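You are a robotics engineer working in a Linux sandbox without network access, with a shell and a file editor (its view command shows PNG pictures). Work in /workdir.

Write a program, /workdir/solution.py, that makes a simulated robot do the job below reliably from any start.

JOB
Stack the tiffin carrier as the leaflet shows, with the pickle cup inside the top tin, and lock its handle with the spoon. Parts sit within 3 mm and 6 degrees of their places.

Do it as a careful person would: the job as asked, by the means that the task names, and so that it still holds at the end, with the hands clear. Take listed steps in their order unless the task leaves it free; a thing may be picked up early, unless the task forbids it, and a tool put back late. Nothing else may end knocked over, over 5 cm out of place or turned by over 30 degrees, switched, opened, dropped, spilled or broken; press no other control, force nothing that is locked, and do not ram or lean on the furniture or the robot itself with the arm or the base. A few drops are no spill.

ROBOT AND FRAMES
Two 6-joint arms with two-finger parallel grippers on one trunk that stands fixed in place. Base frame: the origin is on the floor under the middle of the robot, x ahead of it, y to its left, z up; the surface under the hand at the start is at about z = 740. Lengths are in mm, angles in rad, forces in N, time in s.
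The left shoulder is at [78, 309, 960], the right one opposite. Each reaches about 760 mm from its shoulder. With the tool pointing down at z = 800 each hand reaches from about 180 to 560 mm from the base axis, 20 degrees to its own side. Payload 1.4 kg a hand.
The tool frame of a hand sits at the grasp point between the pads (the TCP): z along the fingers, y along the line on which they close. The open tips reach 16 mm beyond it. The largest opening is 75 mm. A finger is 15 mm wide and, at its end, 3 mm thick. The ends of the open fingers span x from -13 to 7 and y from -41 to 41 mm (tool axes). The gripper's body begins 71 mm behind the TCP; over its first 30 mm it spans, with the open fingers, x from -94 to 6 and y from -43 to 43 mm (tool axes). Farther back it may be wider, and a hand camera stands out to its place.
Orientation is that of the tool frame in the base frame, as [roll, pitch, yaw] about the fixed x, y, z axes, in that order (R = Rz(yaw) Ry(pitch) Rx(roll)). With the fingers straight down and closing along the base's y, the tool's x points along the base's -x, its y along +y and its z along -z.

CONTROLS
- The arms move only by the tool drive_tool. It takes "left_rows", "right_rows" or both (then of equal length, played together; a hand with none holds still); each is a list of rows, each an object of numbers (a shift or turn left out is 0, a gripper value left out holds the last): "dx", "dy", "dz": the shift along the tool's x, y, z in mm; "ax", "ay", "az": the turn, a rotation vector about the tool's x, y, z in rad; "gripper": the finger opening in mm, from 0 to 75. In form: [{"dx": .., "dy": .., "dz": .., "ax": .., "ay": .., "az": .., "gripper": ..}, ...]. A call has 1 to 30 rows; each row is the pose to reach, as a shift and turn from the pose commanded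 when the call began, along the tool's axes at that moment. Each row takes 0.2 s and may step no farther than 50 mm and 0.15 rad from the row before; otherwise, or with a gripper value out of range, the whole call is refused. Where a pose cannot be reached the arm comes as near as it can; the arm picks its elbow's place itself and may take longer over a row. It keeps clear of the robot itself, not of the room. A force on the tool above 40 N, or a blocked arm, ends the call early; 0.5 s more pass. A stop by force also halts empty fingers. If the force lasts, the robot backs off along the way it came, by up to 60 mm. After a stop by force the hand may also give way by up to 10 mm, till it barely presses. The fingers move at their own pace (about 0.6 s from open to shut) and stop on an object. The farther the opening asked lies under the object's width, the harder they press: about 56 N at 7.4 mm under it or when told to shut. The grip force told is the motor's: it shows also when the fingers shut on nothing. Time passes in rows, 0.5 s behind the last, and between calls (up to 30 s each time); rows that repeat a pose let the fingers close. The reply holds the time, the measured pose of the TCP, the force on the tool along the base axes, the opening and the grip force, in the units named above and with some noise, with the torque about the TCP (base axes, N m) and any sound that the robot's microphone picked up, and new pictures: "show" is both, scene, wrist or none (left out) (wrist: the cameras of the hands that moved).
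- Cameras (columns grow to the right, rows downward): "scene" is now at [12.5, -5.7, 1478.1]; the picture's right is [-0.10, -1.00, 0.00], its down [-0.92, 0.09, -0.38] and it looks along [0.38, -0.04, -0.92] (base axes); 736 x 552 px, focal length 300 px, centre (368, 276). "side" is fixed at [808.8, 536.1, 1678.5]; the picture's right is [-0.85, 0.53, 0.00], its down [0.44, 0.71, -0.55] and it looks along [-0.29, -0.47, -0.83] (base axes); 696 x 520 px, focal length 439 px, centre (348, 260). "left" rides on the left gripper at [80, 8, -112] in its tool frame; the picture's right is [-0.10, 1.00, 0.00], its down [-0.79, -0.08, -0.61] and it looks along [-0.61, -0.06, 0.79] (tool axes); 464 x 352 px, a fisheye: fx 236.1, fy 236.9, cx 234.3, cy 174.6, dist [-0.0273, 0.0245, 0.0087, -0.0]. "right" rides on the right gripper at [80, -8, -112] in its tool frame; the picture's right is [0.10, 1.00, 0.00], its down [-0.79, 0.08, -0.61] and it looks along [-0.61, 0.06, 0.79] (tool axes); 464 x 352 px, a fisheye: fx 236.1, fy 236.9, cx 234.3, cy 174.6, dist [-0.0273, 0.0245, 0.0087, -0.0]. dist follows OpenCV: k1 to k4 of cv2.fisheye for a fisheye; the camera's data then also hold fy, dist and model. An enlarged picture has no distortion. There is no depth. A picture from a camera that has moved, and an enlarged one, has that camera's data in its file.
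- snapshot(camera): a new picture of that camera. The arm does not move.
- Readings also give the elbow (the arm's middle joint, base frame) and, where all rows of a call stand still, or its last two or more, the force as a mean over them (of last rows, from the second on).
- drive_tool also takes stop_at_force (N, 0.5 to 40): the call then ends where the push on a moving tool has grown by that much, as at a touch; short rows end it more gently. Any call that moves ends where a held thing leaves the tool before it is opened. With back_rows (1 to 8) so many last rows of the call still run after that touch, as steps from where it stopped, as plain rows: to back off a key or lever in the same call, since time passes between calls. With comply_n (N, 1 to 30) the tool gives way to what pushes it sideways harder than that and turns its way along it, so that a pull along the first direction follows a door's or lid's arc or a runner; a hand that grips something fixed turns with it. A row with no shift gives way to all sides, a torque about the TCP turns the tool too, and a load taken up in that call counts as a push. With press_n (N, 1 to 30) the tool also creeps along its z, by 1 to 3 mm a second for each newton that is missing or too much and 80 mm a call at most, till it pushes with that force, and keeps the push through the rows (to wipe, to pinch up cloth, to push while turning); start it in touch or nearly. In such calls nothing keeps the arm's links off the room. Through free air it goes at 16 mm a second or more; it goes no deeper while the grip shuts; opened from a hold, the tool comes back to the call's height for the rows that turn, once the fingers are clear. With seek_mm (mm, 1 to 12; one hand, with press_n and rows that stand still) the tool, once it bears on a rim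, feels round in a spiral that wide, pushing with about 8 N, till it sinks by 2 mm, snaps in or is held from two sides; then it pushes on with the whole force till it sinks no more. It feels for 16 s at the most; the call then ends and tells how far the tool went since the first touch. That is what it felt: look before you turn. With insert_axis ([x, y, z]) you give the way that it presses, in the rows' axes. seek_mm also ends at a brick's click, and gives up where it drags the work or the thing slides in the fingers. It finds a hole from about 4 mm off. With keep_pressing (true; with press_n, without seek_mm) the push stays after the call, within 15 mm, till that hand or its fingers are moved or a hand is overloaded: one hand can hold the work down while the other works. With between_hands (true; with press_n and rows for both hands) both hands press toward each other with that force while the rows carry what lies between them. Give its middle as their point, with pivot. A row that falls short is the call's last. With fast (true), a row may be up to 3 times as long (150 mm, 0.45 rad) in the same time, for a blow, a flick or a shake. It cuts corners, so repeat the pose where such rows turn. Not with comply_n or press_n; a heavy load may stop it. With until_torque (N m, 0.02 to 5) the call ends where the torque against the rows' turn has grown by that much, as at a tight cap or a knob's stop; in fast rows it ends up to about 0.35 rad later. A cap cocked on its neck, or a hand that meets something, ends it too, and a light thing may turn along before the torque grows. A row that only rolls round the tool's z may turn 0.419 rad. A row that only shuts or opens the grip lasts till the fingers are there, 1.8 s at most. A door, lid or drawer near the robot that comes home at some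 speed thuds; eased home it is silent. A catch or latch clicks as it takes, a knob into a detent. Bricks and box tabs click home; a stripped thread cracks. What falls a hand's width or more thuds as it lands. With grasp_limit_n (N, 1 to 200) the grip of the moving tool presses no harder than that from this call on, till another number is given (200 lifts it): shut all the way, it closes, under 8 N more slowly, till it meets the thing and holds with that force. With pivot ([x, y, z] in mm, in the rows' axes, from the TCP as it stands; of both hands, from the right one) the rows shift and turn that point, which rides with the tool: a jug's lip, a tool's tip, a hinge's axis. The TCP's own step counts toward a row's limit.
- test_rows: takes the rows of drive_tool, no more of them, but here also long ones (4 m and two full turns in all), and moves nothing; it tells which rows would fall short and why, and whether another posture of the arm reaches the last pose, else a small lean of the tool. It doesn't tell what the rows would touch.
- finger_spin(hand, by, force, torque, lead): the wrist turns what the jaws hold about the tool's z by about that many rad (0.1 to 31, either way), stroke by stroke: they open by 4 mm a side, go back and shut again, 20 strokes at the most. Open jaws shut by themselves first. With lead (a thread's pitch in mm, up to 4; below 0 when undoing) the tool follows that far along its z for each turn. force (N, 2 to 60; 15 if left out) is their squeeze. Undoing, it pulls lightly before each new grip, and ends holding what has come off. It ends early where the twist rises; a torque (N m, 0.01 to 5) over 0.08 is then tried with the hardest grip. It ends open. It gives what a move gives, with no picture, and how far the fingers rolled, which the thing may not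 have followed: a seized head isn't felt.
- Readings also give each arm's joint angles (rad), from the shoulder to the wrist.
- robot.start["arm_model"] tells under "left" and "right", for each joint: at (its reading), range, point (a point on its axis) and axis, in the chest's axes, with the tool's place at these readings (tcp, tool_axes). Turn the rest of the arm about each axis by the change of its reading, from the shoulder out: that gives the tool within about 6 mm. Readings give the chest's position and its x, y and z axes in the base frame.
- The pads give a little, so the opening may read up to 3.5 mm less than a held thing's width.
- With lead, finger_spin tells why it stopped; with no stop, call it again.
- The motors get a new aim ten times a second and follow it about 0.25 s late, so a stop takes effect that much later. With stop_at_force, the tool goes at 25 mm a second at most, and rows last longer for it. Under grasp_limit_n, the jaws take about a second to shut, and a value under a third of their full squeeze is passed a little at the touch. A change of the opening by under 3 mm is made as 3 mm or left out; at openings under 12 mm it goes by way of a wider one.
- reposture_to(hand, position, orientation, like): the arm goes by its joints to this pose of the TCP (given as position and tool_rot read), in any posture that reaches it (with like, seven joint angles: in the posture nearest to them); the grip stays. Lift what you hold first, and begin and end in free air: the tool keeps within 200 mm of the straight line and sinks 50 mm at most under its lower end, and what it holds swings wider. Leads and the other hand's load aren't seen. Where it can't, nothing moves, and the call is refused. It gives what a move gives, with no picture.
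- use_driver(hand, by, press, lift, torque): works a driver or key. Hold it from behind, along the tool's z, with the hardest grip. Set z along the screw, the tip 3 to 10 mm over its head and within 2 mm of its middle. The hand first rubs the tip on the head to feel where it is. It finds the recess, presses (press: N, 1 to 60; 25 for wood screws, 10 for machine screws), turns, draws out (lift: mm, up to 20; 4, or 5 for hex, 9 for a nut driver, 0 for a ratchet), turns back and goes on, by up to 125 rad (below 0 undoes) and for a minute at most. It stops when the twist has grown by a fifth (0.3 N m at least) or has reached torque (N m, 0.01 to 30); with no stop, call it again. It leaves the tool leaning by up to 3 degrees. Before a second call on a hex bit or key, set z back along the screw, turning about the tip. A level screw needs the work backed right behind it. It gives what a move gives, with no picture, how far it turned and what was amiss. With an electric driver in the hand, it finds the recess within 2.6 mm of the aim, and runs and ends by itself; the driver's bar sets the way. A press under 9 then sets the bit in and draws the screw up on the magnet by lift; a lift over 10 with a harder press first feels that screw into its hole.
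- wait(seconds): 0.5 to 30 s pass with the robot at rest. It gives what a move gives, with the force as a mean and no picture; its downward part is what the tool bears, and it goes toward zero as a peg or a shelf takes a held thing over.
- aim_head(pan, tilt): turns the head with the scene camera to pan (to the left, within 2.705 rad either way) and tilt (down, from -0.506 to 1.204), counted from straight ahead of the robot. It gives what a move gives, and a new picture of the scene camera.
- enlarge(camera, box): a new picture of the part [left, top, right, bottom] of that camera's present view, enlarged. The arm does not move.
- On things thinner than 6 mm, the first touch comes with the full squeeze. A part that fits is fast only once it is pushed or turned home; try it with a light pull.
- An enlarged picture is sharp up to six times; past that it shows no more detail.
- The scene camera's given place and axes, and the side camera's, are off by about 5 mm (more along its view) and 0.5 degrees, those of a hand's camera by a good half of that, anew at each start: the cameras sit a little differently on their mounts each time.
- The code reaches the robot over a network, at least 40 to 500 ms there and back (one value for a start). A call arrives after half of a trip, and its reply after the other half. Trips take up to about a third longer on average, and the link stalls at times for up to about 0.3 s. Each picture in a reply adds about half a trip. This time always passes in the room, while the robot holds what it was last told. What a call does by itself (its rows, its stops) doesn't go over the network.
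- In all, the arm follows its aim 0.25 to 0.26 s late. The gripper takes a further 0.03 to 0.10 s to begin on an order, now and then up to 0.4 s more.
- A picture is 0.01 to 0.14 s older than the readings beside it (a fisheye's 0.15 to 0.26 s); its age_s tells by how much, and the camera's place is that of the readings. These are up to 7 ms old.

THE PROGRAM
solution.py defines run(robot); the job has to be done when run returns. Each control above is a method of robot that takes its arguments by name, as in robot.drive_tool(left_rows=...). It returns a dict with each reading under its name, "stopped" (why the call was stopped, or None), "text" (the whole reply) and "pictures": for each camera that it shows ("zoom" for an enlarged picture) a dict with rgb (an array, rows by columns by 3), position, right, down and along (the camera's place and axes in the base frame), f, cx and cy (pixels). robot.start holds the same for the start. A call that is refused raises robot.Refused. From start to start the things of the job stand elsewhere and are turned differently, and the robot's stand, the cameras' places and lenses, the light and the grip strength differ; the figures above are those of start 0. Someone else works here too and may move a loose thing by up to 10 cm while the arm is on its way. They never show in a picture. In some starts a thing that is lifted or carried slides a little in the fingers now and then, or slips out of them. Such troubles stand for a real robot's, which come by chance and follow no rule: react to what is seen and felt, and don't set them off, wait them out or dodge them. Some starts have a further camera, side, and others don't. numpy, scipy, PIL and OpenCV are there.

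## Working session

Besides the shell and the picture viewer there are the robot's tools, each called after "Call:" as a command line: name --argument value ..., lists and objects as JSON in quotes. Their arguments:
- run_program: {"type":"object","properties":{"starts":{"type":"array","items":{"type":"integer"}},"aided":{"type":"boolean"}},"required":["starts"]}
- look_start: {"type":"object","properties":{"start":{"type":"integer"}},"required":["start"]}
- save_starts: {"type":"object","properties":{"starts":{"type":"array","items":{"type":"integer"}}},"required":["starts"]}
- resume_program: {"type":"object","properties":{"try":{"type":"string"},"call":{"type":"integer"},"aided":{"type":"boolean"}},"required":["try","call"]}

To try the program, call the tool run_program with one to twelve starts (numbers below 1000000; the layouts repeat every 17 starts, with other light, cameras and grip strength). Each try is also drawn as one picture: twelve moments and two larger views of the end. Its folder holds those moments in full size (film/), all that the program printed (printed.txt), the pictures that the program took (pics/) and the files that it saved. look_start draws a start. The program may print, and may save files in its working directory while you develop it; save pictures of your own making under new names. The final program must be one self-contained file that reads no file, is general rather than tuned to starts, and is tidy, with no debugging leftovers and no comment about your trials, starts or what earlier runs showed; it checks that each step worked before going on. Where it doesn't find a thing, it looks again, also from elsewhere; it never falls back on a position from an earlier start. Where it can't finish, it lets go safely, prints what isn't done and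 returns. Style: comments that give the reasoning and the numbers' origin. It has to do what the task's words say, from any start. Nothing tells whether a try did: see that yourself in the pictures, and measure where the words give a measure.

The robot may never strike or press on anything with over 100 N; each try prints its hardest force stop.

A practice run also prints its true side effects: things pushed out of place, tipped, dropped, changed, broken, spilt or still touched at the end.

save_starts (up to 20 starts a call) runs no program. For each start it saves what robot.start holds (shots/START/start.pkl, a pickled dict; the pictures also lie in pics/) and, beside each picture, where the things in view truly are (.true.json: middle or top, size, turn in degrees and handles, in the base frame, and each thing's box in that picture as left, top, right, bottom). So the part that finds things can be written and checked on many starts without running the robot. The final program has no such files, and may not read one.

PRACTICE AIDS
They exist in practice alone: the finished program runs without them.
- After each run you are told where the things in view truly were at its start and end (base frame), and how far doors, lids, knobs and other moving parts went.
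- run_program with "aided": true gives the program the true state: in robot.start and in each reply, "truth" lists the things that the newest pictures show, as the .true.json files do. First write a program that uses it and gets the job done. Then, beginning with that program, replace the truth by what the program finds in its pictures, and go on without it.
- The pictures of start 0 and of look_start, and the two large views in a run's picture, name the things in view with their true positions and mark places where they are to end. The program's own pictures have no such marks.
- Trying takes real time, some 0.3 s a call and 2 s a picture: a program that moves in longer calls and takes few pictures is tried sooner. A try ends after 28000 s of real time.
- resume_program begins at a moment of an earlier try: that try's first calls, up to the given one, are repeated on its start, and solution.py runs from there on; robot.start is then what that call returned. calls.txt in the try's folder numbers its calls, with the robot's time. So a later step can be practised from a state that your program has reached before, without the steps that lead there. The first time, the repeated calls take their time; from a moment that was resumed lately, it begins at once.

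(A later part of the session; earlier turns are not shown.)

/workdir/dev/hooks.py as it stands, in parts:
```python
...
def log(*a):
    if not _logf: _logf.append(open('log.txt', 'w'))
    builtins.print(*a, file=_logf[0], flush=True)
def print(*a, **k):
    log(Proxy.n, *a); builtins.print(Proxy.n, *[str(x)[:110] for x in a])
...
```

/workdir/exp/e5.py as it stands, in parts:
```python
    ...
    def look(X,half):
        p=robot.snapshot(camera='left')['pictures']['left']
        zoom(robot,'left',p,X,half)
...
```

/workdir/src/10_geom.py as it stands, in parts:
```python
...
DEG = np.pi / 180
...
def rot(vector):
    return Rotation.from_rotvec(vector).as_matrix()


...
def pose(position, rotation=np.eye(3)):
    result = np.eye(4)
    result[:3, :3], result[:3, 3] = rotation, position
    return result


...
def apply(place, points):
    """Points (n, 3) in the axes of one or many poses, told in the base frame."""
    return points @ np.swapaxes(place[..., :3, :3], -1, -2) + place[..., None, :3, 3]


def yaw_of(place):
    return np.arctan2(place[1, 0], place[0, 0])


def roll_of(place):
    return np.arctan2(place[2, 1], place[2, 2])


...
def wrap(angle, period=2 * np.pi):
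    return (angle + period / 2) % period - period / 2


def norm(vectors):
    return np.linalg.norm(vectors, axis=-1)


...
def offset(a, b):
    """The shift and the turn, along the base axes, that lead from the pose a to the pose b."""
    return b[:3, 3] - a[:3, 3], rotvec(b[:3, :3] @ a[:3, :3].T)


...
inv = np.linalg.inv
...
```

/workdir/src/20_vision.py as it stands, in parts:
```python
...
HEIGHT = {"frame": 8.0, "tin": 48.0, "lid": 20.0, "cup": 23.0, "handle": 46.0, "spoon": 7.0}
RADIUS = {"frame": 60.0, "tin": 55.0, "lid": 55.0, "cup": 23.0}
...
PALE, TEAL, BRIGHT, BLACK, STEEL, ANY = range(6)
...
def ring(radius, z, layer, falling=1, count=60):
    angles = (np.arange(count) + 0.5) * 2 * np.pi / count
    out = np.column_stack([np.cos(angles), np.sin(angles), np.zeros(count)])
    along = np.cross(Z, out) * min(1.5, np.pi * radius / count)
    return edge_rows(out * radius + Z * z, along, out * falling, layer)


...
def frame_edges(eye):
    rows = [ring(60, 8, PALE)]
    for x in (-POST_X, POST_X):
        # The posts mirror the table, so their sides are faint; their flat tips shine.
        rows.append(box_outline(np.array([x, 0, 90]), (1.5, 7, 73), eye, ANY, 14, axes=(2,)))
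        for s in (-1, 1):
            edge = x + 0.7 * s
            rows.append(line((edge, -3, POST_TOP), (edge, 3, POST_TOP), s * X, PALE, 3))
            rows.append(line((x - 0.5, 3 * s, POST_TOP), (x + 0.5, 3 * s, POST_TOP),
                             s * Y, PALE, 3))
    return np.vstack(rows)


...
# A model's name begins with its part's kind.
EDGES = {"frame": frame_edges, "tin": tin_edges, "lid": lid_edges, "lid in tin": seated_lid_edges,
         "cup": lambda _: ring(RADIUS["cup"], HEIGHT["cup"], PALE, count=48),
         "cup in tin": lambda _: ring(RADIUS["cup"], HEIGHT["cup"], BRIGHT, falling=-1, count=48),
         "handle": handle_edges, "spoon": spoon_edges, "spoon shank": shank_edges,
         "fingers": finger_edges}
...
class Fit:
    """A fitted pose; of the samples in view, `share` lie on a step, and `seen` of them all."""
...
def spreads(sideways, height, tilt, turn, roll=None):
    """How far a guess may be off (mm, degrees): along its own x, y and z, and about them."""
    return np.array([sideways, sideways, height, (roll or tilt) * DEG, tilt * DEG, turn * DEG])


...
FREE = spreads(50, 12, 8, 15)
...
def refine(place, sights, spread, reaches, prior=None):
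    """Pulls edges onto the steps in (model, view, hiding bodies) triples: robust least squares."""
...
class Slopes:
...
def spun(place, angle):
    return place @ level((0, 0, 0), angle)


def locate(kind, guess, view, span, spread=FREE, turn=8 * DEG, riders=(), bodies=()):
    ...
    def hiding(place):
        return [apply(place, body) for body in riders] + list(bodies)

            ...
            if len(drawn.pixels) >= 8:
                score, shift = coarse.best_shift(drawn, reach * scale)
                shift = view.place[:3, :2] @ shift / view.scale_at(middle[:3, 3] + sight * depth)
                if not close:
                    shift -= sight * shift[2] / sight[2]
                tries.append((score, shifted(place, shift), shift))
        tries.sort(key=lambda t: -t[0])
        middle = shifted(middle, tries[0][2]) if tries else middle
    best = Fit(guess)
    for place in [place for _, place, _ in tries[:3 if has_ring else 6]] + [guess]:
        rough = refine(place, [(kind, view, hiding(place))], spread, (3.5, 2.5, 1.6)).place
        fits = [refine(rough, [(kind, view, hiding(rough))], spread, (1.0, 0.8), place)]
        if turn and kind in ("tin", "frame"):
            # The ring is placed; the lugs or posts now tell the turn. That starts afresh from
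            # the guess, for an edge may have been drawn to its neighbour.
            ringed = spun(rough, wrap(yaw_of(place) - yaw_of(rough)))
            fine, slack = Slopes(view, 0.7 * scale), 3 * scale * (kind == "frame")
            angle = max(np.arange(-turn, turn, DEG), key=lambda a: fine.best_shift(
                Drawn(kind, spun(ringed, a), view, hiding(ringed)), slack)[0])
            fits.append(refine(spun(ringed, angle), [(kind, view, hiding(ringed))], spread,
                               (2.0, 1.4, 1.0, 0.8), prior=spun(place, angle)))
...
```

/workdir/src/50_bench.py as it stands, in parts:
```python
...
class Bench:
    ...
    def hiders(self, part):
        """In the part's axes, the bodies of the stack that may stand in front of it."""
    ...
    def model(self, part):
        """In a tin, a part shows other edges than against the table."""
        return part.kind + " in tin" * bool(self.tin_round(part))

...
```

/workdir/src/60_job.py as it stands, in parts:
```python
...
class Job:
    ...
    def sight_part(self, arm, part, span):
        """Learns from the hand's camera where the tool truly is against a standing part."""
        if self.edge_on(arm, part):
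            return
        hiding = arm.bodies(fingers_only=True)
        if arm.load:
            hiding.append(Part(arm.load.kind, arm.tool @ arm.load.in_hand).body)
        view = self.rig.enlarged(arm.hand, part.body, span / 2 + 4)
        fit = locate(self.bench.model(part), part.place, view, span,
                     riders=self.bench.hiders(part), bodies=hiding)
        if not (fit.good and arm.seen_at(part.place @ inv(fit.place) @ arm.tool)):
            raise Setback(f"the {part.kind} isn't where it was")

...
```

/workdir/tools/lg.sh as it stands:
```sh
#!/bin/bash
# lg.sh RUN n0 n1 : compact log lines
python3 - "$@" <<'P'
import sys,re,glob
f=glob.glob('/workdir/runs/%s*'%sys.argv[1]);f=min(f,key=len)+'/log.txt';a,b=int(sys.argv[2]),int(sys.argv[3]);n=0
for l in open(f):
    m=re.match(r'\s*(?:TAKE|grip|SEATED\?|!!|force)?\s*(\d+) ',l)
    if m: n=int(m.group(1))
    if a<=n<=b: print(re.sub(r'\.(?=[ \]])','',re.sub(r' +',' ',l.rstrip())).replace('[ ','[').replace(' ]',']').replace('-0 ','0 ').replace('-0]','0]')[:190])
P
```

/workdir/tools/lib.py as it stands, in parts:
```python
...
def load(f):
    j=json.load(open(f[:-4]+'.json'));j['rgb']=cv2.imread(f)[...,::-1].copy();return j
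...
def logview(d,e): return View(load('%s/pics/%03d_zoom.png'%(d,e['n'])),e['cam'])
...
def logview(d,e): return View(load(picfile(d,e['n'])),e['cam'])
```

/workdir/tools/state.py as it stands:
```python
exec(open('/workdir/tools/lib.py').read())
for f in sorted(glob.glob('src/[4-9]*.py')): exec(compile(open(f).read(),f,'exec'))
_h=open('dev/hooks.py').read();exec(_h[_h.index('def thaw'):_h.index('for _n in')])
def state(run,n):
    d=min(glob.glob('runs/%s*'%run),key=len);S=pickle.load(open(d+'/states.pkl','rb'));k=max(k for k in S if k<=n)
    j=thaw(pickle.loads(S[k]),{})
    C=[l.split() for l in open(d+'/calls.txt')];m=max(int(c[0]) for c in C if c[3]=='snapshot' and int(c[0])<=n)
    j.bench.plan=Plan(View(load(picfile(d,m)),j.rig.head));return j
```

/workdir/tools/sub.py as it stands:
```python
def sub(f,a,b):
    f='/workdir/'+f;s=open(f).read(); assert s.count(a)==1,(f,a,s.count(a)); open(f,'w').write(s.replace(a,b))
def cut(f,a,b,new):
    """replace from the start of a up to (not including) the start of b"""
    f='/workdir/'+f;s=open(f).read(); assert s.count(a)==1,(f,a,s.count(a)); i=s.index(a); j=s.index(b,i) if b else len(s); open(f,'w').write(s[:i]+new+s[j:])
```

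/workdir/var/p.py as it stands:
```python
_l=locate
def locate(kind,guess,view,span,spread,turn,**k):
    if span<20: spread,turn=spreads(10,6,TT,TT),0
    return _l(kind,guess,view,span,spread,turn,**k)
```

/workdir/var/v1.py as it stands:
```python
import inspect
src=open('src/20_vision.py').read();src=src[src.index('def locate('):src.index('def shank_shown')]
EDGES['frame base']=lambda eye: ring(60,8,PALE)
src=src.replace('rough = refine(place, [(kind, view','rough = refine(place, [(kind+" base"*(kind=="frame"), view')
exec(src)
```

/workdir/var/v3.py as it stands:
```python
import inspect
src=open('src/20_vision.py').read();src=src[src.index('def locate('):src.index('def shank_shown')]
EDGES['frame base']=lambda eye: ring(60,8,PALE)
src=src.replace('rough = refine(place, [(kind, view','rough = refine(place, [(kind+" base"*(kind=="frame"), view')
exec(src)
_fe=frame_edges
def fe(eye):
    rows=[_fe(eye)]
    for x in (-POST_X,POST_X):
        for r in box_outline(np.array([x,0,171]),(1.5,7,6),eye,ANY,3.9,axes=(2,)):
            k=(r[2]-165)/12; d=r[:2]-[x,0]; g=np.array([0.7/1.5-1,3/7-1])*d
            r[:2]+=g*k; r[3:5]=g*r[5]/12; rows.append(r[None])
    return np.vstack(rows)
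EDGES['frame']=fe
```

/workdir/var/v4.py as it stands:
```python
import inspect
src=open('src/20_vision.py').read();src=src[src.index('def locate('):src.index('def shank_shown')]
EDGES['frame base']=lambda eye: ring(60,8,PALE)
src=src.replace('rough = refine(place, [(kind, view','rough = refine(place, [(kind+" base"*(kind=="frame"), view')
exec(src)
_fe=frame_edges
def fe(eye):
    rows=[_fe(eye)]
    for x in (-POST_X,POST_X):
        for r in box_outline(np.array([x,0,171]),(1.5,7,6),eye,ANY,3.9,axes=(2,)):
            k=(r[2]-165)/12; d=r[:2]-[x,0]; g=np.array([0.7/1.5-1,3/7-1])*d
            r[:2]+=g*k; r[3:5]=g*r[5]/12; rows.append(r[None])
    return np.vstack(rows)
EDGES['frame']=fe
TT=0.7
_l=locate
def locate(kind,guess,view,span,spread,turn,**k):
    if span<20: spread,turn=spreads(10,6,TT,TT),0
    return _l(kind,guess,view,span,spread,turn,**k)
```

```bash
cd /workdir && cat tools/t_posts.py; tools/lg.sh 039_start37 494 640 | grep -v "watch *frame" | cut -c1-150 | tail -95
```

```text
exec(open('/workdir/tools/state.py').read())
for run in sys.argv[1:]:
    d,L=logs(run);seen=[]
    for e in L:
        if e['who']=='spoon_in_posts' and e['n'] not in [s[0] for s in seen]:
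            T=[t for t in e['truth'] or [] if t['name']=='locking spoon']
            key=T and (tuple(np.rint(np.array(T[0]['centre'])/2)),T[0]['tilt'])
            dup=key in [s[1] for s in seen];seen.append((e['n'],key))
            if dup and T: continue
            j=state(run,e['n']);v=logview(d,e);j.rig.enlarged=lambda *a:v
            t=time.time();s=j.bench.spoon_in_posts()
            if s:
                P=inv(j.bench.spoon_seat())@s.place
                print(run,e['n'],P[:3,3],Rotation.from_matrix(P[:3,:3]).as_euler('xyz',degrees=True),'tilt %.0f'%(tilt_of(s.place)/DEG),T and (T[0]['centre'],T[0]['yaw'],T[0]['tilt']),'%.1fs'%(time.time()-t))
            else: print(run,e['n'],None,T and T[0]['centre'],'%.1fs'%(time.time()-t))
 509 sight_part handle 0.66/0.66 [353.8 16.5 905.6] t3.7 y-90 d[1.5 -11.3 17] r[-2.6 -2.6 -1.5] F[0 1 -1] T 354 29 888 y92 t0
 511 sight_part handle 0.69/0.69 [351.4 27.9 889.4] t0.1 y-88 d[-1 0 0.9] r[0 0.2 -0.2] F[2 0 1] T 354 29 888 y92 t0
 512 sight_load spoon 0.78/0.44 [354.6 -39 898.4] t3.1 y-88 d[0.2 1.5 0.8] r[1.5 0 -0.1] F[2 0 1] T 358 -40 896 y-88 t3
 in hand off [-1 -0.3 0.2] [0 -1.5 0.2]
 513 watch spoon 0.86/0.32 [355.8 -40.4 899] t3.2 y-88 d[1.2 -1.3 0.6] r[0.1 0 0.1] F[2 0 1] T 358 -40 896 y-88 t3
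 514 stereo spoon 0.77/0.35 [356.3 -40.3 898.2] t3.0 y-88 d[0.5 0.1 -0.8] r[-0.4 0 -0.2] F[2 0 1] T 358 -40 896 y-88 t3
 tip [-51.1 1.4 2.8] bowl [127.9 1.3 -1.7] rot [2.8 1.4 -0.1] shown 80
 516 watch spoon 0.92/0.33 [354.8 -37.3 897.2] t2.8 y-88 d[0 0.9 0.1] r[0.1 0 -0.5] F[-1 -1 0] T 356 -38 896 y-88 t4
 517 stereo spoon 0.80/0.34 [354.1 -37.5 898.3] t3.3 y-88 d[-0.6 -0.2 1.1] r[1.1 0 0.6] F[-1 -1 0] T 356 -38 896 y-88 t4
 tip [-53.9 -0.9 3.8] bowl [125 -0.8 -2.3] rot [2.8 2 0] shown 80
 519 watch spoon 0.95/0.31 [355.8 -38.6 897.9] t2.9 y-88 d[0.4 -0.6 0.1] r[0.1 0 -0.2] F[2 2 0] T 357 -39 896 y-88 t3
 520 stereo spoon 0.76/0.34 [355.5 -38.7 898.4] t3.0 y-88 d[-0.3 -0.1 0.5] r[0.5 0 0.2] F[2 2 0] T 357 -39 896 y-88 t3
 tip [-52.6 0.2 2.1] bowl [126.4 0.3 -0.8] rot [3 0.9 0] shown 80
 525 watch spoon 0.98/0.36 [354.1 -20.1 897.8] t2.7 y-88 d[-0.3 1.2 0.1] r[0.1 0 -0.4] F[3 2 -1] T 355 -20 897 y-88 t3
 526 stereo spoon 0.80/0.33 [353.9 -20.2 898.1] t3.0 y-88 d[-0.2 -0.2 0.3] r[1 0 0.6] F[3 2 -1] T 355 -20 897 y-88 t3
 tip [-71.2 -0.7 2.3] bowl [107.8 -0.1 -1.5] rot [2.9 1.2 0.2] shown 75
 530 watch spoon 0.96/0.35 [355.2 -20.8 897.5] t2.9 y-88 d[0.1 0.2 0.1] r[0.1 0 -0.2] F[-1 -2 -1] T 356 -21 896 y-88 t3
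 531 stereo spoon 0.85/0.36 [355.2 -20.8 897.5] t2.9 y-88 d[0 0 0] r[-0.2 0 -0.1] F[-1 -2 -1] T 356 -21 896 y-88 t3
 tip [-70.6 1.4 -0.6] bowl [108.4 0.3 -0.3] rot [3.1 -0.1 -0.4] shown 80
 533 watch spoon 0.99/0.36 [355 -21.1 898.9] t2.9 y-88 d[0.8 -0.8 0.1] r[0 0 -0.1] F[0 0 -1] T 356 -21 898 y-88 t3
 534 stereo spoon 0.87/0.36 [355.2 -21 898.5] t2.8 y-88 d[0.2 0.1 -0.4] r[-0.2 0 -0.1] F[0 0 -1] T 356 -21 897 y-88 t3
 tip [-70.3 0.8 0.5] bowl [108.7 0.3 0.7] rot [3 -0.1 -0.2] shown 75
 538 watch spoon 0.92/0.34 [353.7 -20.4 899] t2.9 y-87 d[-0.9 0.3 0.1] r[0 0 0.3] F[0 1 1] T 355 -20 897 y-87 t3
 539 stereo spoon 0.76/0.31 [354 -20.4 898.5] t2.9 y-87 d[0.3 0.1 -0.5] r[0 0 0] F[0 1 1] T 355 -20 897 y-87 t3
 tip [-71 -1.2 0.6] bowl [108 0 0.5] rot [3 0 0.4] shown 80
 542 watch spoon 0.92/0.31 [353.1 -7.4 898.8] t2.7 y-88 d[-0.5 0.2 0.1] r[0 0 0.1] F[0 0 0] T 355 -7 897 y-88 t3
 543 stereo spoon 0.86/0.33 [353.8 -7.3 897.6] t2.7 y-88 d[0.7 0.1 -1.2] r[-0.5 0 -0.3] F[0 0 0] T 355 -7 897 y-88 t3
 tip [-84.1 0.3 -0.9] bowl [94.9 -0.7 0.1] rot [2.9 -0.3 -0.3] shown 60
 545 watch spoon 0.88/0.26 [354.2 8.1 899.1] t2.8 y-88 d[1.2 -1.8 0.1] r[0 0 0.1] F[-3 -3 -1] T 356 8 897 y-88 t3
 546 stereo spoon 0.75/0.30 [354.8 8.4 898.1] t2.8 y-88 d[0.6 0.3 -1] r[-0.1 0 0] F[-3 -3 -1] T 356 8 897 y-88 t3
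 tip [-99.7 1.3 0.2] bowl [79.3 1.8 0.2] rot [3 0 0.2] shown 75
 549 watch spoon 0.89/0.26 [352.9 11.1 898.1] t2.7 y-88 d[-1.9 1.4 0.1] r[0 0 0.1] F[0 2 1] T 354 11 897 y-88 t3
 550 stereo spoon 0.75/0.31 [352.9 11.3 898.1] t2.8 y-88 d[0 0.2 0] r[-0.7 0 -0.4] F[0 2 1] T 354 11 897 y-88 t3
 tip [-102.7 -0.1 -1.1] bowl [76.3 -0.6 1.2] rot [2.9 -0.8 -0.1] shown 80
 552 watch spoon 0.92/0.27 [353.2 9.4 898.3] t2.8 y-88 d[0.3 -0.2 0.1] r[0.1 0 -0.1] F[-1 0 0] T 354 9 897 y-88 t3
 553 stereo spoon 0.78/0.32 [353.5 9.3 897.9] t2.7 y-88 d[0.2 -0.1 -0.4] r[0.9 0 0.5] F[-1 0 0] T 354 9 897 y-88 t3
 tip [-100.7 0 0.2] bowl [78.3 0.8 -0.1] rot [2.9 0.1 0.2] shown 75
 grip 555 42 -> 42.2 shift [-4.4 -5.1 -4.9] skew [1.7 1.1 -3.5] sag [-0.6 -2.8 -5.2 0.9 1.4 1.8] F [3.6 1.7 0.3]
 559 examine frame 0.85/0.57 [352 28.5 740.5] t0.1 y-88 d[-0.1 -0.1 0.1] r[0 0 -0.1] F[-1 1 -1] T 354 29 740 y92 t0
 560 spoon_in_posts spoon 0.92/0.83 [352.5 7.2 898] t7.9 y-88 d[-0.7 1.7 0] r[0.8 -23 -0.2] F[-1 1 -1] T 354 8 896 y-88 t6
 560 spoon_in_posts spoon 0.92/0.83 [352.5 7.2 898] t8.2 y-88 d[-0.7 1.7 0] r[0.3 -8.4 -0.2] F[-1 1 -1] T 354 8 896 y-88 t6
 560 spoon_in_posts spoon 0.92/0.83 [352.5 7.2 898] t8.6 y-88 d[-0.7 1.7 0] r[-0.3 6.2 -0.2] F[-1 1 -1] T 354 8 896 y-88 t6
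 560 spoon_in_posts spoon 0.92/0.83 [352.5 7.2 898] t7.9 y-88 d[-1.6 25.7 0] r[0.8 -23 -0.2] F[-1 1 -1] T 354 8 896 y-88 t6
 560 spoon_in_posts spoon 0.92/0.83 [352.5 7.2 898] t8.2 y-88 d[-1.6 25.7 0] r[0.3 -8.4 -0.2] F[-1 1 -1] T 354 8 896 y-88 t6
 560 spoon_in_posts spoon 0.92/0.83 [352.5 7.2 898] t8.6 y-88 d[-1.6 25.7 0] r[-0.3 6.2 -0.2] F[-1 1 -1] T 354 8 896 y-88 t6
 560 spoon_in_posts spoon 0.55/0.47 [352.4 -3 898.4] t18.4 y-78 d[-2.4 32.4 0.3] r[0.4 -7 7.4] F[-1 1 -1] T 354 8 896 y-88 t6
 560 spoon_in_posts spoon 0.77/0.69 [352.6 -0.1 898.4] t16.6 y-81 d[-2.2 35.2 0.3] r[-3.3 -11 4.3] F[-1 1 -1] T 354 8 896 y-88 t6
 560 spoon_in_posts spoon 0.79/0.69 [352.7 0.2 898.2] t17.8 y-81 d[-2.1 35.6 0] r[-4.9 1.4 7.4] F[-1 1 -1] T 354 8 896 y-88 t6
 560 spoon_in_posts spoon 0.25/0.20 [359.2 -86.8 891.4] t22.1 y-77 d[3.7 -29.4 0] r[2.7 -3.5 10.1] F[-1 1 -1] T 354 8 896 y-88 t6
 560 spoon_in_posts spoon 0.37/0.32 [357.5 -33.5 891.4] t16.7 y-79 d[2 23.9 0] r[-0.4 -4.3 8] F[-1 1 -1] T 354 8 896 y-88 t6
 560 spoon_in_posts spoon 0.37/0.34 [357.7 -31.5 891.4] t22.7 y-80 d[2.1 25.9 -0.1] r[-2.1 -2.7 7.6] F[-1 1 -1] T 354 8 896 y-88 t6
 560 spoon_in_posts spoon 0.33/0.29 [362.6 -12.9 897.1] t27.1 y-76 d[7.8 21.7 0] r[0.5 -5.8 8.7] F[-1 1 -1] T 354 8 896 y-88 t6
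 560 spoon_in_posts spoon 0.70/0.60 [353.7 -9.2 897.2] t25.5 y-75 d[-1.1 25.3 0] r[-2.3 -13.1 7.4] F[-1 1 -1] T 354 8 896 y-88 t6
 560 spoon_in_posts spoon 0.73/0.60 [353.7 -7.9 897] t26.2 y-76 d[-1 26.6 -0.1] r[-5.3 -2.5 11.2] F[-1 1 -1] T 354 8 896 y-88 t6
 560 spoon_in_posts spoon 0.29/0.26 [358.3 -34 886.9] t29.1 y-72 d[2.8 21.2 -0.1] r[3.2 -6 12.9] F[-1 1 -1] T 354 8 896 y-88 t6
 560 spoon_in_posts spoon 0.39/0.36 [360.1 -32.9 886.9] t26.2 y-73 d[4.6 22.3 -0.1] r[0.2 -7.7 11.4] F[-1 1 -1] T 354 8 896 y-88 t6
 560 spoon_in_posts spoon 0.37/0.32 [360.2 -29.8 886.9] t30.5 y-75 d[4.7 25.4 -0.1] r[-2.7 -6.2 10.7] F[-1 1 -1] T 354 8 896 y-88 t6
TAKE 560 t=1086 spoon right [352.5 7.2 898] -> [353.1 8.5 898] lean 20 cost 0.4 0
 562 sight_part spoon 0.95/0.66 [352.3 12 902.4] t8.0 y-84 d[-0.2 4.8 4.4] r[-0.4 0.6 3.7] F[0 -1 0] T 354 8 896 y-88 t6
 565 sight_part spoon 0.95/0.65 [351.3 8.8 897.3] t8.6 y-88 d[-1.2 1.6 -0.7] r[0.1 0 0] F[-2 -2 -1] T 354 8 896 y-88 t6
 567 sight_part spoon 0.95/0.58 [352.5 6.3 897.6] t8.8 y-88 d[-0.1 -1 -0.4] r[0.2 -0.1 -0.3] F[0 1 1] T 354 8 896 y-88 t6
 grip 568 0 -> 27.4 shift [-5.5 -5.1 -3.7] skew [0.1 -0.5 -3.4] sag [-0.2 -0.7 -1.3 0.2 0.3 0.5] F [-0.7 -0.3 1.1]
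 571 sight_part handle 0.66/0.66 [353.7 16.5 905.5] t3.6 y-90 d[1.4 -11.3 16.9] r[-2.5 -2.6 -1.6] F[-2 1 -1] T 354 29 888 y92 t0
 573 sight_part handle 0.69/0.69 [351.4 27.7 889.4] t0.3 y-88 d[-0.9 0 0.8] r[-0.2 0.1 0] F[1 0 -1] T 354 29 888 y92 t0
 574 sight_load spoon 0.74/0.61 [353.1 3.9 897.8] t2.7 y-88 d[-0.2 -2.3 0.4] r[-1 0.7 0.3] F[1 0 -1] T 354 8 897 y-88 t0
 in hand off [2.5 0.3 -0.8] [-0.8 0.9 -0.1]
 575 watch spoon 0.95/0.37 [353.1 8.1 898.1] t2.5 y-88 d[0 4.2 0.3] r[0.4 0 -0.5] F[1 0 -1] T 354 8 897 y-88 t0
 576 stereo spoon 0.77/0.34 [353.2 7.7 897.8] t2.4 y-88 d[0.1 -0.4 -0.2] r[0.6 0 0.3] F[1 0 -1] T 354 8 897 y-88 t0
 tip [-99.2 0.2 -0.6] bowl [79.8 -0.1 0.2] rot [2.6 -0.2 -0.1] shown 75
 578 watch spoon 0.91/0.33 [353.8 9.2 898.4] t3.0 y-88 d[0.5 -0.3 0.1] r[0.1 0 -0.3] F[0 0 0] T 355 9 897 y-88 t1
 579 stereo spoon 0.79/0.35 [353.5 9.1 898.8] t3.1 y-88 d[-0.2 -0.1 0.4] r[0.3 0 0.2] F[0 0 0] T 355 9 897 y-88 t1
 tip [-100.5 0.9 2.3] bowl [78.4 0.1 -0.3] rot [3.1 0.8 -0.3] shown 75
 581 watch spoon 0.92/0.37 [353.4 9.8 898.7] t3.1 y-88 d[0.2 -0.5 0.1] r[0 0 0] F[-1 -1 0] T 355 10 897 y-88 t1
 582 stereo spoon 0.77/0.35 [353.5 9.4 898.6] t3.1 y-88 d[0.1 -0.4 -0.1] r[-0.1 0 -0.1] F[-1 -1 0] T 355 10 897 y-88 t1
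 tip [-100.8 1.1 1.8] bowl [78.2 -0.3 -0.3] rot [3.1 0.6 -0.5] shown 75
 grip 584 42 -> 42.3 shift [-5.6 -2.8 -4.9] skew [1.3 -0.4 -3.9] sag [-1.3 0.1 -2.5 1.6 2.5 2.4] F [3.9 1.8 -0.2]
 588 examine frame 0.82/0.55 [351.9 28.6 740.6] t0.2 y-88 d[0 0 0.1] r[0 0 0] F[1 -1 0] T 354 29 740 y92 t0
 589 spoon_in_posts spoon 0.91/0.80 [352.4 8.6 898.1] t1.5 y-88 d[-0.8 3.1 0] r[0.6 -16.6 -0.1] F[1 -1 0] T 354 10 896 y-88 t0
 589 spoon_in_posts spoon 0.91/0.80 [352.4 8.6 898.1] t1.7 y-88 d[-0.8 3.1 0] r[0 -1.9 -0.1] F[1 -1 0] T 354 10 896 y-88 t0
 589 spoon_in_posts spoon 0.91/0.80 [352.4 8.6 898.1] t2.0 y-88 d[-0.8 3.1 0] r[-0.5 12.9 -0.1] F[1 -1 0] T 354 10 896 y-88 t0
 589 spoon_in_posts spoon 0.91/0.80 [352.4 8.6 898.1] t1.5 y-88 d[-1.7 27.1 0] r[0.6 -16.6 -0.1] F[1 -1 0] T 354 10 896 y-88 t0
 589 spoon_in_posts spoon 0.91/0.80 [352.4 8.6 898.1] t1.7 y-88 d[-1.7 27.1 0] r[0 -1.9 -0.1] F[1 -1 0] T 354 10 896 y-88 t0
 589 spoon_in_posts spoon 0.91/0.80 [352.4 8.6 898] t2.0 y-88 d[-1.7 27.1 0] r[-0.5 12.8 -0.1] F[1 -1 0] T 354 10 896 y-88 t0
 589 spoon_in_posts spoon 0.57/0.50 [352.2 -0.9 898.6] t18.4 y-79 d[-2.5 34.5 0.3] r[0.2 -6.7 7.4] F[1 -1 0] T 354 10 896 y-88 t0
 589 spoon_in_posts spoon 0.71/0.63 [352.5 0 898.3] t16.0 y-80 d[-2.1 35.4 0.1] r[-2 -7.4 6.1] F[1 -1 0] T 354 10 896 y-88 t0
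 589 spoon_in_posts spoon 0.70/0.61 [352.7 -0.3 898.1] t16.8 y-80 d[-2 35.1 -0.1] r[-3.3 5.5 9.7] F[1 -1 0] T 354 10 896 y-88 t0
 589 spoon_in_posts spoon 0.36/0.33 [357.3 -36 891.5] t22.2 y-77 d[1.8 21.4 0] r[2.5 -3.2 10] F[1 -1 0] T 354 10 896 y-88 t0
 589 spoon_in_posts spoon 0.38/0.34 [357.4 -31.3 891.5] t16.8 y-78 d[1.9 26.1 0] r[-0.2 -3.3 8.5] F[1 -1 0] T 354 10 896 y-88 t0
 589 spoon_in_posts spoon 0.34/0.30 [357.9 -38.5 891.4] t22.7 y-80 d[2.4 18.9 -0.1] r[-2.1 -2.8 7.6] F[1 -1 0] T 354 10 896 y-88 t0
 589 spoon_in_posts spoon 0.30/0.26 [362.2 -12.2 897.2] t27.9 y-76 d[7.5 22.3 0] r[1.2 -5.2 9.4] F[1 -1 0] T 354 10 896 y-88 t0
 589 spoon_in_posts spoon 0.66/0.55 [353.4 -7.6 897.3] t23.7 y-75 d[-1.2 27 0.1] r[-3 -9.7 8.8] F[1 -1 0] T 354 10 896 y-88 t0
 589 spoon_in_posts spoon 0.69/0.60 [353.6 -8 896.9] t25.4 y-75 d[-1 26.5 -0.3] r[-4.4 0.7 13.4] F[1 -1 0] T 354 10 896 y-88 t0
 589 spoon_in_posts spoon 0.29/0.28 [361 -66.4 886.9] t27.5 y-71 d[5.6 -11.2 -0.1] r[2.7 -8.9 12] F[1 -1 0] T 354 10 896 y-88 t0
 589 spoon_in_posts spoon 0.28/0.26 [361.2 -68.2 887] t26.0 y-73 d[5.8 -13 -0.1] r[0 -7.6 11.4] F[1 -1 0] T 354 10 896 y-88 t0
 589 spoon_in_posts spoon 0.39/0.34 [360.1 -31.2 887.2] t29.8 y-76 d[4.7 24 0.1] r[-4.8 -7.7 8.9] F[1 -1 0] T 354 10 896 y-88 t0
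```

```bash
cd /workdir && cat > tools/t_chain.py <<'E'
# t_chain.py KIND [patch]: re-runs each approach's sightings in a chain, with present code
import os;os.environ['OMP_NUM_THREADS']=os.environ['OPENBLAS_NUM_THREADS']='1'
exec(open('/workdir/tools/lib.py').read())
if len(sys.argv)>2: exec(open(sys.argv[2]).read())
import multiprocessing
cv2.setNumThreads(0)
C=[]
for d in sorted(glob.glob('runs/03[69]_*')+glob.glob('runs/04*')):
    if not os.path.exists(d+'/log.pkl'): continue
    L=pickle.load(open(d+'/log.pkl','rb'));S={x['n']:x for x in L if x['who']=='seen'}
    for e in L:
        if e['who']=='sight_part' and e['kind']==sys.argv[1] and e['n'] in S:
            if e['a'][0]>20: C.append((d,[]))
            C[-1][1].append((e,S[e['n']]))
def one(i):
    d,ch=C[i];o=None;out=[]
    for e,s in ch:
        was=e['fit']@inv(e['guess'])@s['tool'];R=s['reading']
        now=was if o is None else pose(R[:3,3]+o[0],rot(o[1])@R[:3,:3]);fix=now@inv(was)
        v=logview(d,e);v.place=fix@v.place;k=dict(e['k']);k['bodies']=[apply(fix,b) for b in k['bodies']]
        f=locate(e['kind'],e['guess'],v,*e['a'],**k);o=offset(R,e['guess']@inv(f.place)@now)
        out.append(np.r_[f.share,o[0],o[1]/DEG])
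    return np.array(out)
R=multiprocessing.Pool().map(one,range(len(C)))
D=[np.diff(r[:,1:],axis=0) for r in R]
for (d,ch),r,O in zip(C,R,D):
    if len(O) and (norm(O[:,:3]).max()>3.5 or norm(O[:,3:]).max()>2 or r[:,0].min()<.56): print(d,[e['n'] for e,_ in ch],np.round(r[:,0],2).tolist(),norm(O[:,:3]),norm(O[:,3:]))
O=np.vstack(D);print(len(O),'rms shift %.2f turn %.2f'%(np.sqrt(np.mean(norm(O[:,:3])**2)),np.sqrt(np.mean(norm(O[:,3:])**2))),'share %.3f'%np.vstack(R)[:,0].mean())
E
(cat var/v1.py; echo TT=0.5; cat var/p.py) > var/v4.py; echo V1+.5; python3 tools/t_chain.py frame var/v4.py | cut -c1-200;  (cat var/v3.py; echo TT=0.5; cat var/p.py) > var/v4.py; echo V3+.5; python3 tools/t_chain.py frame var/v4.py | cut -c1-200; echo V3;  python3 tools/t_chain.py frame var/v3.py | cut -c1-200
cat > tools/t_roll.py <<'E'
exec(open('/workdir/tools/lib.py').read())
for d in sorted(glob.glob('runs/'+sys.argv[1]+'*')):
    L=pickle.load(open(d+'/log.pkl','rb'));out=[];fr=None;best={}
    for e in L:
        if e['who']=='examine' and e['kind']=='frame': fr=e['fit']
        if e['who']=='spoon_in_posts' and e['share']>best.get(e['n'],(0,))[0]: best[e['n']]=(e['share'],e,fr)
    for n,(s,e,fr) in best.items():
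        if abs(wrap(yaw_of(fr)-yaw_of(e['fit'])))>2: fr=spun(fr,np.pi)
        P=inv(fr)@e['fit'];T=[t for t in e['truth'] or [] if t['name']=='locking spoon']
        out.append('%d: x%.1f y%.1f r%.0f%s'%(n,P[0,3]-20,P[1,3],roll_of(P)/DEG,' T%d'%T[0]['tilt'] if T else ''))
    print(d[5:],' | '.join(out))
E
python3 tools/t_roll.py 039
```

```text
V1+.5
100 rms shift 1.32 turn 0.19 share 0.751
V3+.5
100 rms shift 1.29 turn 0.20 share 0.746
V3
runs/036_start8 [79, 81, 84, 87, 89, 91] [0.75, 0.76, 0.62, 0.72, 0.69, 0.61] [0.5 3.7 4.6 6.6 3. ] [0.3 3.4 3.8 5.2 2.1]
runs/039_start35 [56, 59, 64, 66, 71, 76] [0.84, 0.82, 0.73, 0.72, 0.74, 0.71] [1.6 2.1 5.8 5.4 5.6] [0.2 0.5 4.5 4.5 4.4]
100 rms shift 1.92 turn 1.14 share 0.752
039_start34 632: x48.2 y0.1 r14 T23 | 695: x-0.5 y-0.7 r7 T5 | 730: x-0.5 y-0.7 r3 T1
039_start35 537: x50.4 y-1.7 r43 T47 | 594: x0.0 y-0.8 r14 T10 | 629: x0.7 y-0.3 r-14 T15 | 642: x1.0 y-0.3 r-14 T15 | 674: x-0.3 y-0.4 r13 T10 | 703: x-0.1 y-0.2 r-14 T15
039_start36 515: x45.5 y4.3 r13 T22 | 564: x32.1 y1.5 r14 T22 | 605: x-0.8 y-0.8 r5 T4
039_start37 494: x49.5 y-1.6 r15 T22 | 560: x1.2 y-0.6 r9 T6 | 589: x-0.2 y-0.7 r2 T0
039_start38 500: x47.5 y-1.2 r43 T47 | 562: x0.3 y-0.4 r9 T8 | 595: x0.1 y-0.3 r3 T2
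039_start40 594: x49.9 y-2.9 r13 T23 | 648: x-0.3 y-0.8 r6 T4
039_start41 488: x46.6 y-0.7 r15 T22 | 533: x-1.2 y-0.9 r10 T8 | 566: x0.3 y-0.5 r3 T2
039_start43 445: x49.3 y-1.8 r44 T48 | 512: x1.0 y-0.6 r17 T15 | 540: x0.7 y-0.9 r5 T4
039_start46 465: x47.7 y-0.9 r43 T48 | 516: x-0.4 y0.7 r-14 T15 | 543: x0.4 y-0.4 r4 T3
039_start47 560: x48.9 y2.3 r16 T22 | 604: x-0.3 y-0.8 r6 T5 | 641: x0.7 y-0.7 r4 T3
039_start49 480: x9.8 y-14.6 r-15 T15 | 555: x49.5 y0.2 r43 T47 | 629: x-0.5 y-0.9 r10 T8 | 660: x0.6 y-0.8 r3 T1
039_start8 592: x49.3 y-1.1 r44 T48 | 644: x0.0 y0.9 r20 T15 | 685: x-0.3 y0.2 r-14 T15 | 718: x0.1 y-0.6 r5 T3
```

```bash
cd /workdir && python3 - <<'E'
exec(open('tools/sub.py').read())
sub('src/20_vision.py','''EDGES = {"frame": frame_edges, "tin": tin_edges, "lid": lid_edges, "lid in tin": seated_lid_edges,
''','''EDGES = {"frame": frame_edges, "frame base": lambda _: ring(RADIUS["frame"], HEIGHT["frame"], PALE),
         "tin": tin_edges, "lid": lid_edges, "lid in tin": seated_lid_edges,
''')
sub('src/20_vision.py','''    rows = [ring(60, 8, PALE)]
''','''    rows = [EDGES["frame base"](eye)]
''')
sub('src/20_vision.py','''    best = Fit(guess)
    for place in [place for _, place, _ in tries[:3 if has_ring else 6]] + [guess]:
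        rough = refine(place, [(kind, view, hiding(place))], spread, (3.5, 2.5, 1.6)).place
''','''    best = Fit(guess)
    plain = "frame base" if close and kind == "frame" else kind  # near posts catch on anything
    for place in [place for _, place, _ in tries[:3 if has_ring else 6]] + [guess]:
        rough = refine(place, [(plain, view, hiding(place))], spread, (3.5, 2.5, 1.6)).place
''')
sub('src/60_job.py','''        fit = locate(self.bench.model(part), part.place, view, span,
                     riders=self.bench.hiders(part), bodies=hiding)
''','''        # From between its posts, the frame shows its turn less well than at the first look.
        spread, turn = ((spreads(10, 6, 0.5, 0.5), 0) if part.kind == "frame" and span < 20
                        else (FREE, 8 * DEG))
        fit = locate(self.bench.model(part), part.place, view, span, spread, turn,
                     self.bench.hiders(part), hiding)
''')
E
python3 tools/regress.py '039*' frame sight_load | cut -c1-160
echo -- 35; tools/lg.sh 039_start35 629 640 | grep -v "watch *frame\|in_posts" | cut -c1-150; echo -- 36;  tools/lg.sh 039_start36 515 558 | grep -v "watch *frame\|in_posts" | cut -c1-150; echo -- 49; tools/lg.sh 039_start49 432 490 | grep -v "watch *frame\|in_posts" | cut -c1-150
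```

```text
1 differ
039_start8 117 sight_load frame 0.77->0.75 d[-0.1 -0.1  0.2] r[ 0.1  0.  -3.6]
('sight_load', 'frame') 24 mean 0.771 0.769 min 0.69 0.69
-- 35
TAKE 629 t=1329 spoon right [370.2 -21.5 897.9] -> [370.5 -20.8 897.9] lean 30 cost 3.0 -5
 631 sight_part spoon 0.85/0.55 [366.4 -15.5 904.2] t16.6 y-90 d[-3.8 6 6.2] r[1.5 2.1 -0.1] F[-3 -2 -2] T 368 -16 896 y-90 t15
 634 sight_part spoon 0.90/0.53 [370.3 -21 898.4] t14.7 y-90 d[0.1 0.5 0.4] r[0 0.3 -0.2] F[2 -1 2] T 368 -16 896 y-90 t15
 636 sight_part spoon 0.81/0.45 [381.7 -20.7 893.8] t19.6 y-99 d[11.5 0.8 -4.1] r[-1.7 5.2 -8.6] F[2 0 2] T 368 -16 896 y-90 t15
 638 sight_part spoon 0.88/0.42 [378.6 -24.6 897.1] t16.9 y-95 d[8.4 -3.1 -0.8] r[-1.4 2.5 -4.6] F[-1 0 -1] T 368 -16 896 y-90 t15
638 Trying again: the spoon isn't where it was
-- 36
TAKE 515 t=1074 spoon right [327.8 -113.9 897.9] -> [337 -69.2 897.6] lean 10 cost 0.1 0
 grip 516 42 -> 41.6 shift [0 0 0] skew [0 0 0] sag [2 -1.9 -0.2 -1.4 -0.2 -1.3] F [-0.9 2.4 -1.3]
 518 sight_part spoon 0.93/0.63 [322.9 -111.9 904.2] t23.4 y-102 d[-4.9 2 6.3] r[0.3 -2 1.5] F[3 0 1] T 324 -113 896 y-103 t22
 521 sight_part spoon 0.98/0.63 [328.1 -112.9 897] t21.2 y-104 d[0.3 1.1 -1] r[0.1 0.5 0.1] F[0 -1 1] T 324 -113 896 y-103 t22
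 523 sight_part spoon 0.98/0.63 [328.3 -114.3 898.3] t21.7 y-104 d[0.5 -0.3 0.3] r[0.2 -0.1 -0.1] F[1 -1 0] T 324 -113 896 y-103 t22
 525 sight_part spoon 0.99/0.55 [327.2 -112.8 897.3] t21.5 y-104 d[-0.7 1.2 -0.6] r[0.1 0.1 -0.1] F[-1 -1 2] T 324 -113 896 y-103 t22
 527 sight_part spoon 0.99/0.56 [328.3 -113.8 898.3] t21.6 y-104 d[0.4 0.1 0.4] r[-0.1 -0.2 0] F[-1 0 0] T 324 -113 896 y-103 t22
 grip 528 0 -> 27.3 shift [3 -3 -3.3] skew [-0.6 1.8 -1.4] sag [2.7 -1.7 0.1 1.1 0.4 0.3] F [0.7 -0.4 -0.1]
 532 sight_part handle 0.73/0.73 [337.2 -48.2 889.2] t0.6 y-104 d[-4.2 2.4 1] r[0.1 0.6 -1.2] F[-2 1 -2] T 338 -49 888 y-103 t0
 534 sight_part handle 0.73/0.73 [343.1 -49.7 888.5] t0.2 y-103 d[1.7 0.9 0.2] r[-0.1 -0.1 0.4] F[-4 1 -2] T 338 -49 888 y-103 t0
 535 sight_load spoon 0.74/0.46 [326 -112.9 895.9] t2.2 y-102 d[-0.7 1.4 -1] r[0.2 0.4 0.9] F[-4 1 -2] T 322 -114 896 y-102 t3
 in hand off [-1 1.1 0.9] [-0.6 -0.1 -0.8]
 536 watch spoon 0.96/0.35 [326.6 -113.6 896.9] t2.2 y-102 d[0.6 -0.7 1] r[0.2 -0.1 0.1] F[-4 1 -2] T 322 -114 896 y-102 t3
 537 stereo spoon 0.81/0.37 [325.8 -113.5 898.4] t1.9 y-102 d[-0.8 0.2 1.5] r[-0.6 0.4 -0.4] F[-4 1 -2] T 322 -114 896 y-102 t3
 tip [-54.4 -2 0.3] bowl [124.6 0 1.1] rot [2 -0.2 0.6] shown 80
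 539 watch spoon 0.91/0.33 [325.3 -114.2 897.9] t3.0 y-103 d[-0.4 1 0.2] r[0.1 0 -0.2] F[-1 0 -1] T 321 -115 896 y-103 t4
 540 stereo spoon 0.77/0.33 [325 -114.2 898.4] t3.2 y-103 d[-0.3 0 0.5] r[0.6 -0.1 0.3] F[-1 0 -1] T 321 -115 896 y-103 t4
 tip [-53.4 -1.7 2.9] bowl [125.5 -1.1 -0.9] rot [3.1 1.2 0.2] shown 80
 545 watch spoon 1.00/0.36 [330.3 -98.2 898.8] t3.0 y-103 d[0.4 -0.8 0.2] r[0 0 0.1] F[-1 0 -1] T 327 -99 897 y-103 t4
 546 stereo spoon 0.82/0.34 [330.8 -98.1 898] t3.0 y-103 d[0.5 0 -0.8] r[-0.5 0.1 -0.2] F[-1 0 -1] T 327 -99 897 y-103 t4
 tip [-70.4 0.8 -0.4] bowl [108.6 0.5 0.9] rot [3.1 -0.4 -0.1] shown 75
 548 watch spoon 0.99/0.36 [329.8 -98.1 898.7] t2.9 y-103 d[-0.3 -0.4 0.2] r[0.1 0 0] F[-1 0 -1] T 326 -99 897 y-103 t4
 549 stereo spoon 0.82/0.34 [330.4 -98.1 897.7] t2.9 y-103 d[0.6 0 -1.1] r[-0.3 0.1 -0.1] F[-1 0 -1] T 326 -99 897 y-103 t4
 tip [-70.3 0.4 -0.2] bowl [108.7 0.2 0.2] rot [3 -0.1 0] shown 80
 551 watch spoon 0.99/0.36 [329.2 -96.4 899] t2.9 y-103 d[-1 0.3 0.2] r[0 0 0.4] F[-2 0 -2] T 326 -97 896 y-103 t4
 552 stereo spoon 0.84/0.34 [329.6 -96.4 898.1] t2.9 y-103 d[0.5 0 -0.9] r[-0.3 0.1 -0.2] F[-2 0 -2] T 326 -97 896 y-103 t4
 tip [-71.9 -1.1 0.2] bowl [107.1 -0.3 0.6] rot [3 -0.1 0.3] shown 75
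 556 watch spoon 0.99/0.36 [331.1 -98 898.3] t2.9 y-103 d[0.8 -0.6 0.2] r[0.1 0 -0.1] F[0 0 -1] T 327 -99 896 y-103 t4
 557 stereo spoon 0.82/0.35 [331.2 -97.9 898] t3.0 y-104 d[0.2 0.1 -0.2] r[-0.8 0.2 -0.4] F[0 0 -1] T 327 -99 896 y-103 t4
 tip [-70.8 2 -0.9] bowl [108.2 0.3 1.4] rot [3 -0.8 -0.5] shown 80
557 Trying again: the spoon doesn't line up with its place
 grip 558 42 -> 42.4 shift [2.8 -3.6 -0.1] skew [-1.9 2.3 -2] sag [2.1 -0.8 -2.1 2.3 -1.8 -1.6] F [-0.7 -1.1 -2]
-- 49
TAKE 432 t=804 spoon right [200.9 42.6 761] -> [380.1 -68.4 899.1] lean 10 cost 4.3 [-15 -45 -52.5]
 grip 433 15 -> 15.0 shift [0 0 0] skew [0 0 0] sag [0 -2 -1.4 -0.3 -1.1 0.1] F [0.8 -2.6 0.8]
 435 sight_part spoon 0.77/0.63 [194.7 58.2 758.4] t15.9 y-109 d[-6.1 15.6 -2.6] r[-1.8 -0.3 4.6] F[-5 -5 2] T 203 42 761 y-113 t15
 440 sight_part spoon 0.74/0.74 [197 40.7 759] t15.3 y-113 d[-3.9 -1.9 -2] r[-0.7 -0.1 0.5] F[1 -1 -1] T 203 42 761 y-113 t15
 443 sight_part spoon 0.73/0.73 [201.1 42.2 762.6] t15.0 y-113 d[0.2 -0.4 1.6] r[0.5 -0.2 -0.3] F[2 1 0] T 203 42 761 y-113 t15
 448 sight_part spoon 0.70/0.70 [202.5 40.1 764.7] t15.3 y-115 d[1.7 -2.5 3.7] r[1.8 -1 -1.5] F[0 0 0] T 203 42 761 y-113 t15
 452 sight_part spoon 0.74/0.74 [203.4 42.4 765.8] t14.2 y-115 d[2.5 -0.2 4.8] r[3.3 -0.2 -2] F[1 2 -1] T 203 42 761 y-113 t15
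 455 sight_part spoon 0.79/0.79 [202.2 42.2 761.4] t15.1 y-113 d[1.4 -0.4 0.4] r[0.1 -0.2 -0.3] F[-1 0 0] T 203 42 761 y-113 t15
 grip 456 0 -> 3.6 shift [1.9 -14 -5.6] skew [-3.4 1.8 -1] sag [1.1 -5.1 -1.1 0 1.2 -3] F [-1.2 -1.3 -0.5]
 458 sight_load spoon 0.63/0.29 [202.4 40.6 791.1] t13.5 y-116 d[2.6 -1.5 1.8] r[2.1 0.7 -3.4] F[1 0 -4] T 202 42 789 y-113 t15
 in hand off [-0.7 -1.7 -3.5] [-1.1 -3.2 2.3]
 grip 460 75 -> 75.0 shift [0 0 0] skew [0 0 0] sag [-0.6 -0.7 1 -1.8 1.1 -0.1] F [0.9 0 0.8]
 462 sight_part handle 0.62/0.62 [389.3 -11 899.6] t2.7 y-93 d[6.8 -10.8 11.2] r[-1.5 -2.2 -0.1] F[-1 2 -2] T 386 0 888 y-93 t0
 464 sight_part handle 0.69/0.69 [382.1 -0.6 889.4] t0.3 y-93 d[-0.3 -0.3 1] r[-0.1 -0.3 0.1] F[3 0 1] T 386 0 888 y-93 t0
 465 sight_load spoon 0.45/0.23 [372.2 -207.3 892.6] t72.5 y-90 d[-1.9 8.8 -11.8] r[8.4 -27.3 0.9] F[3 0 1] T 371 -220 906 y-93 t78
 in hand off [-0.7 -1.7 -3.5] [-1.1 -3.2 2.3]
 466 watch spoon 0.27/0.20 [370.6 -207.1 904.1] t44.8 y-99 d[-3.6 9 -0.3] r[7.8 -0.1 -6.6] F[3 0 1] T 371 -221 906 y-93 t78
466 Trying again: the spoon isn't seen in the hand
 grip 475 15 -> 14.8 shift [1.9 -14 -5.6] skew [-3.4 1.8 -1] sag [0.8 1.7 -2.6 -22 -7.9 4.4] F [-1.2 -0.6 2.6]
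 479 examine frame 0.82/0.55 [382.7 0.6 740.4] t0.2 y-92 d[0 0 0.1] r[0 0 0] F[1 1 0] T 385 0 740 y87 t0
 482 examine spoon 0.92/0.65 [198.8 42.5 761] t15.0 y-108 d[-2.2 -4.5 0] r[0 0 -0.9] F[1 1 0] T 201 43 763 y-108 t15
TAKE 482 t=913 spoon right [198.8 42.5 761] -> [380.1 -68.4 899.1] lean 20 cost 3.8 [-15 -45 -52.5]
 484 sight_part spoon 0.74/0.64 [190 63.9 752.4] t15.8 y-103 d[-8.8 21.4 -8.6] r[-0.2 -0.7 5.5] F[-2 -4 1] T 201 43 763 y-108 t15
 !! 486 None ['the right forearm leant on something, up to 6 N']
 488 sight_part spoon 0.73/0.69 [197.5 36.2 770.9] t17.0 y-109 d[-1.3 -6.3 9.9] r[1.2 -2.4 -0.5] F[0 -1 0] T 201 43 763 y-108 t15
 490 sight_part spoon 0.74/0.74 [201 41.7 763.4] t15.3 y-109 d[2.2 -0.8 2.4] r[0.4 -0.4 -0.9] F[2 3 -2] T 201 43 763 y-108 t15
```

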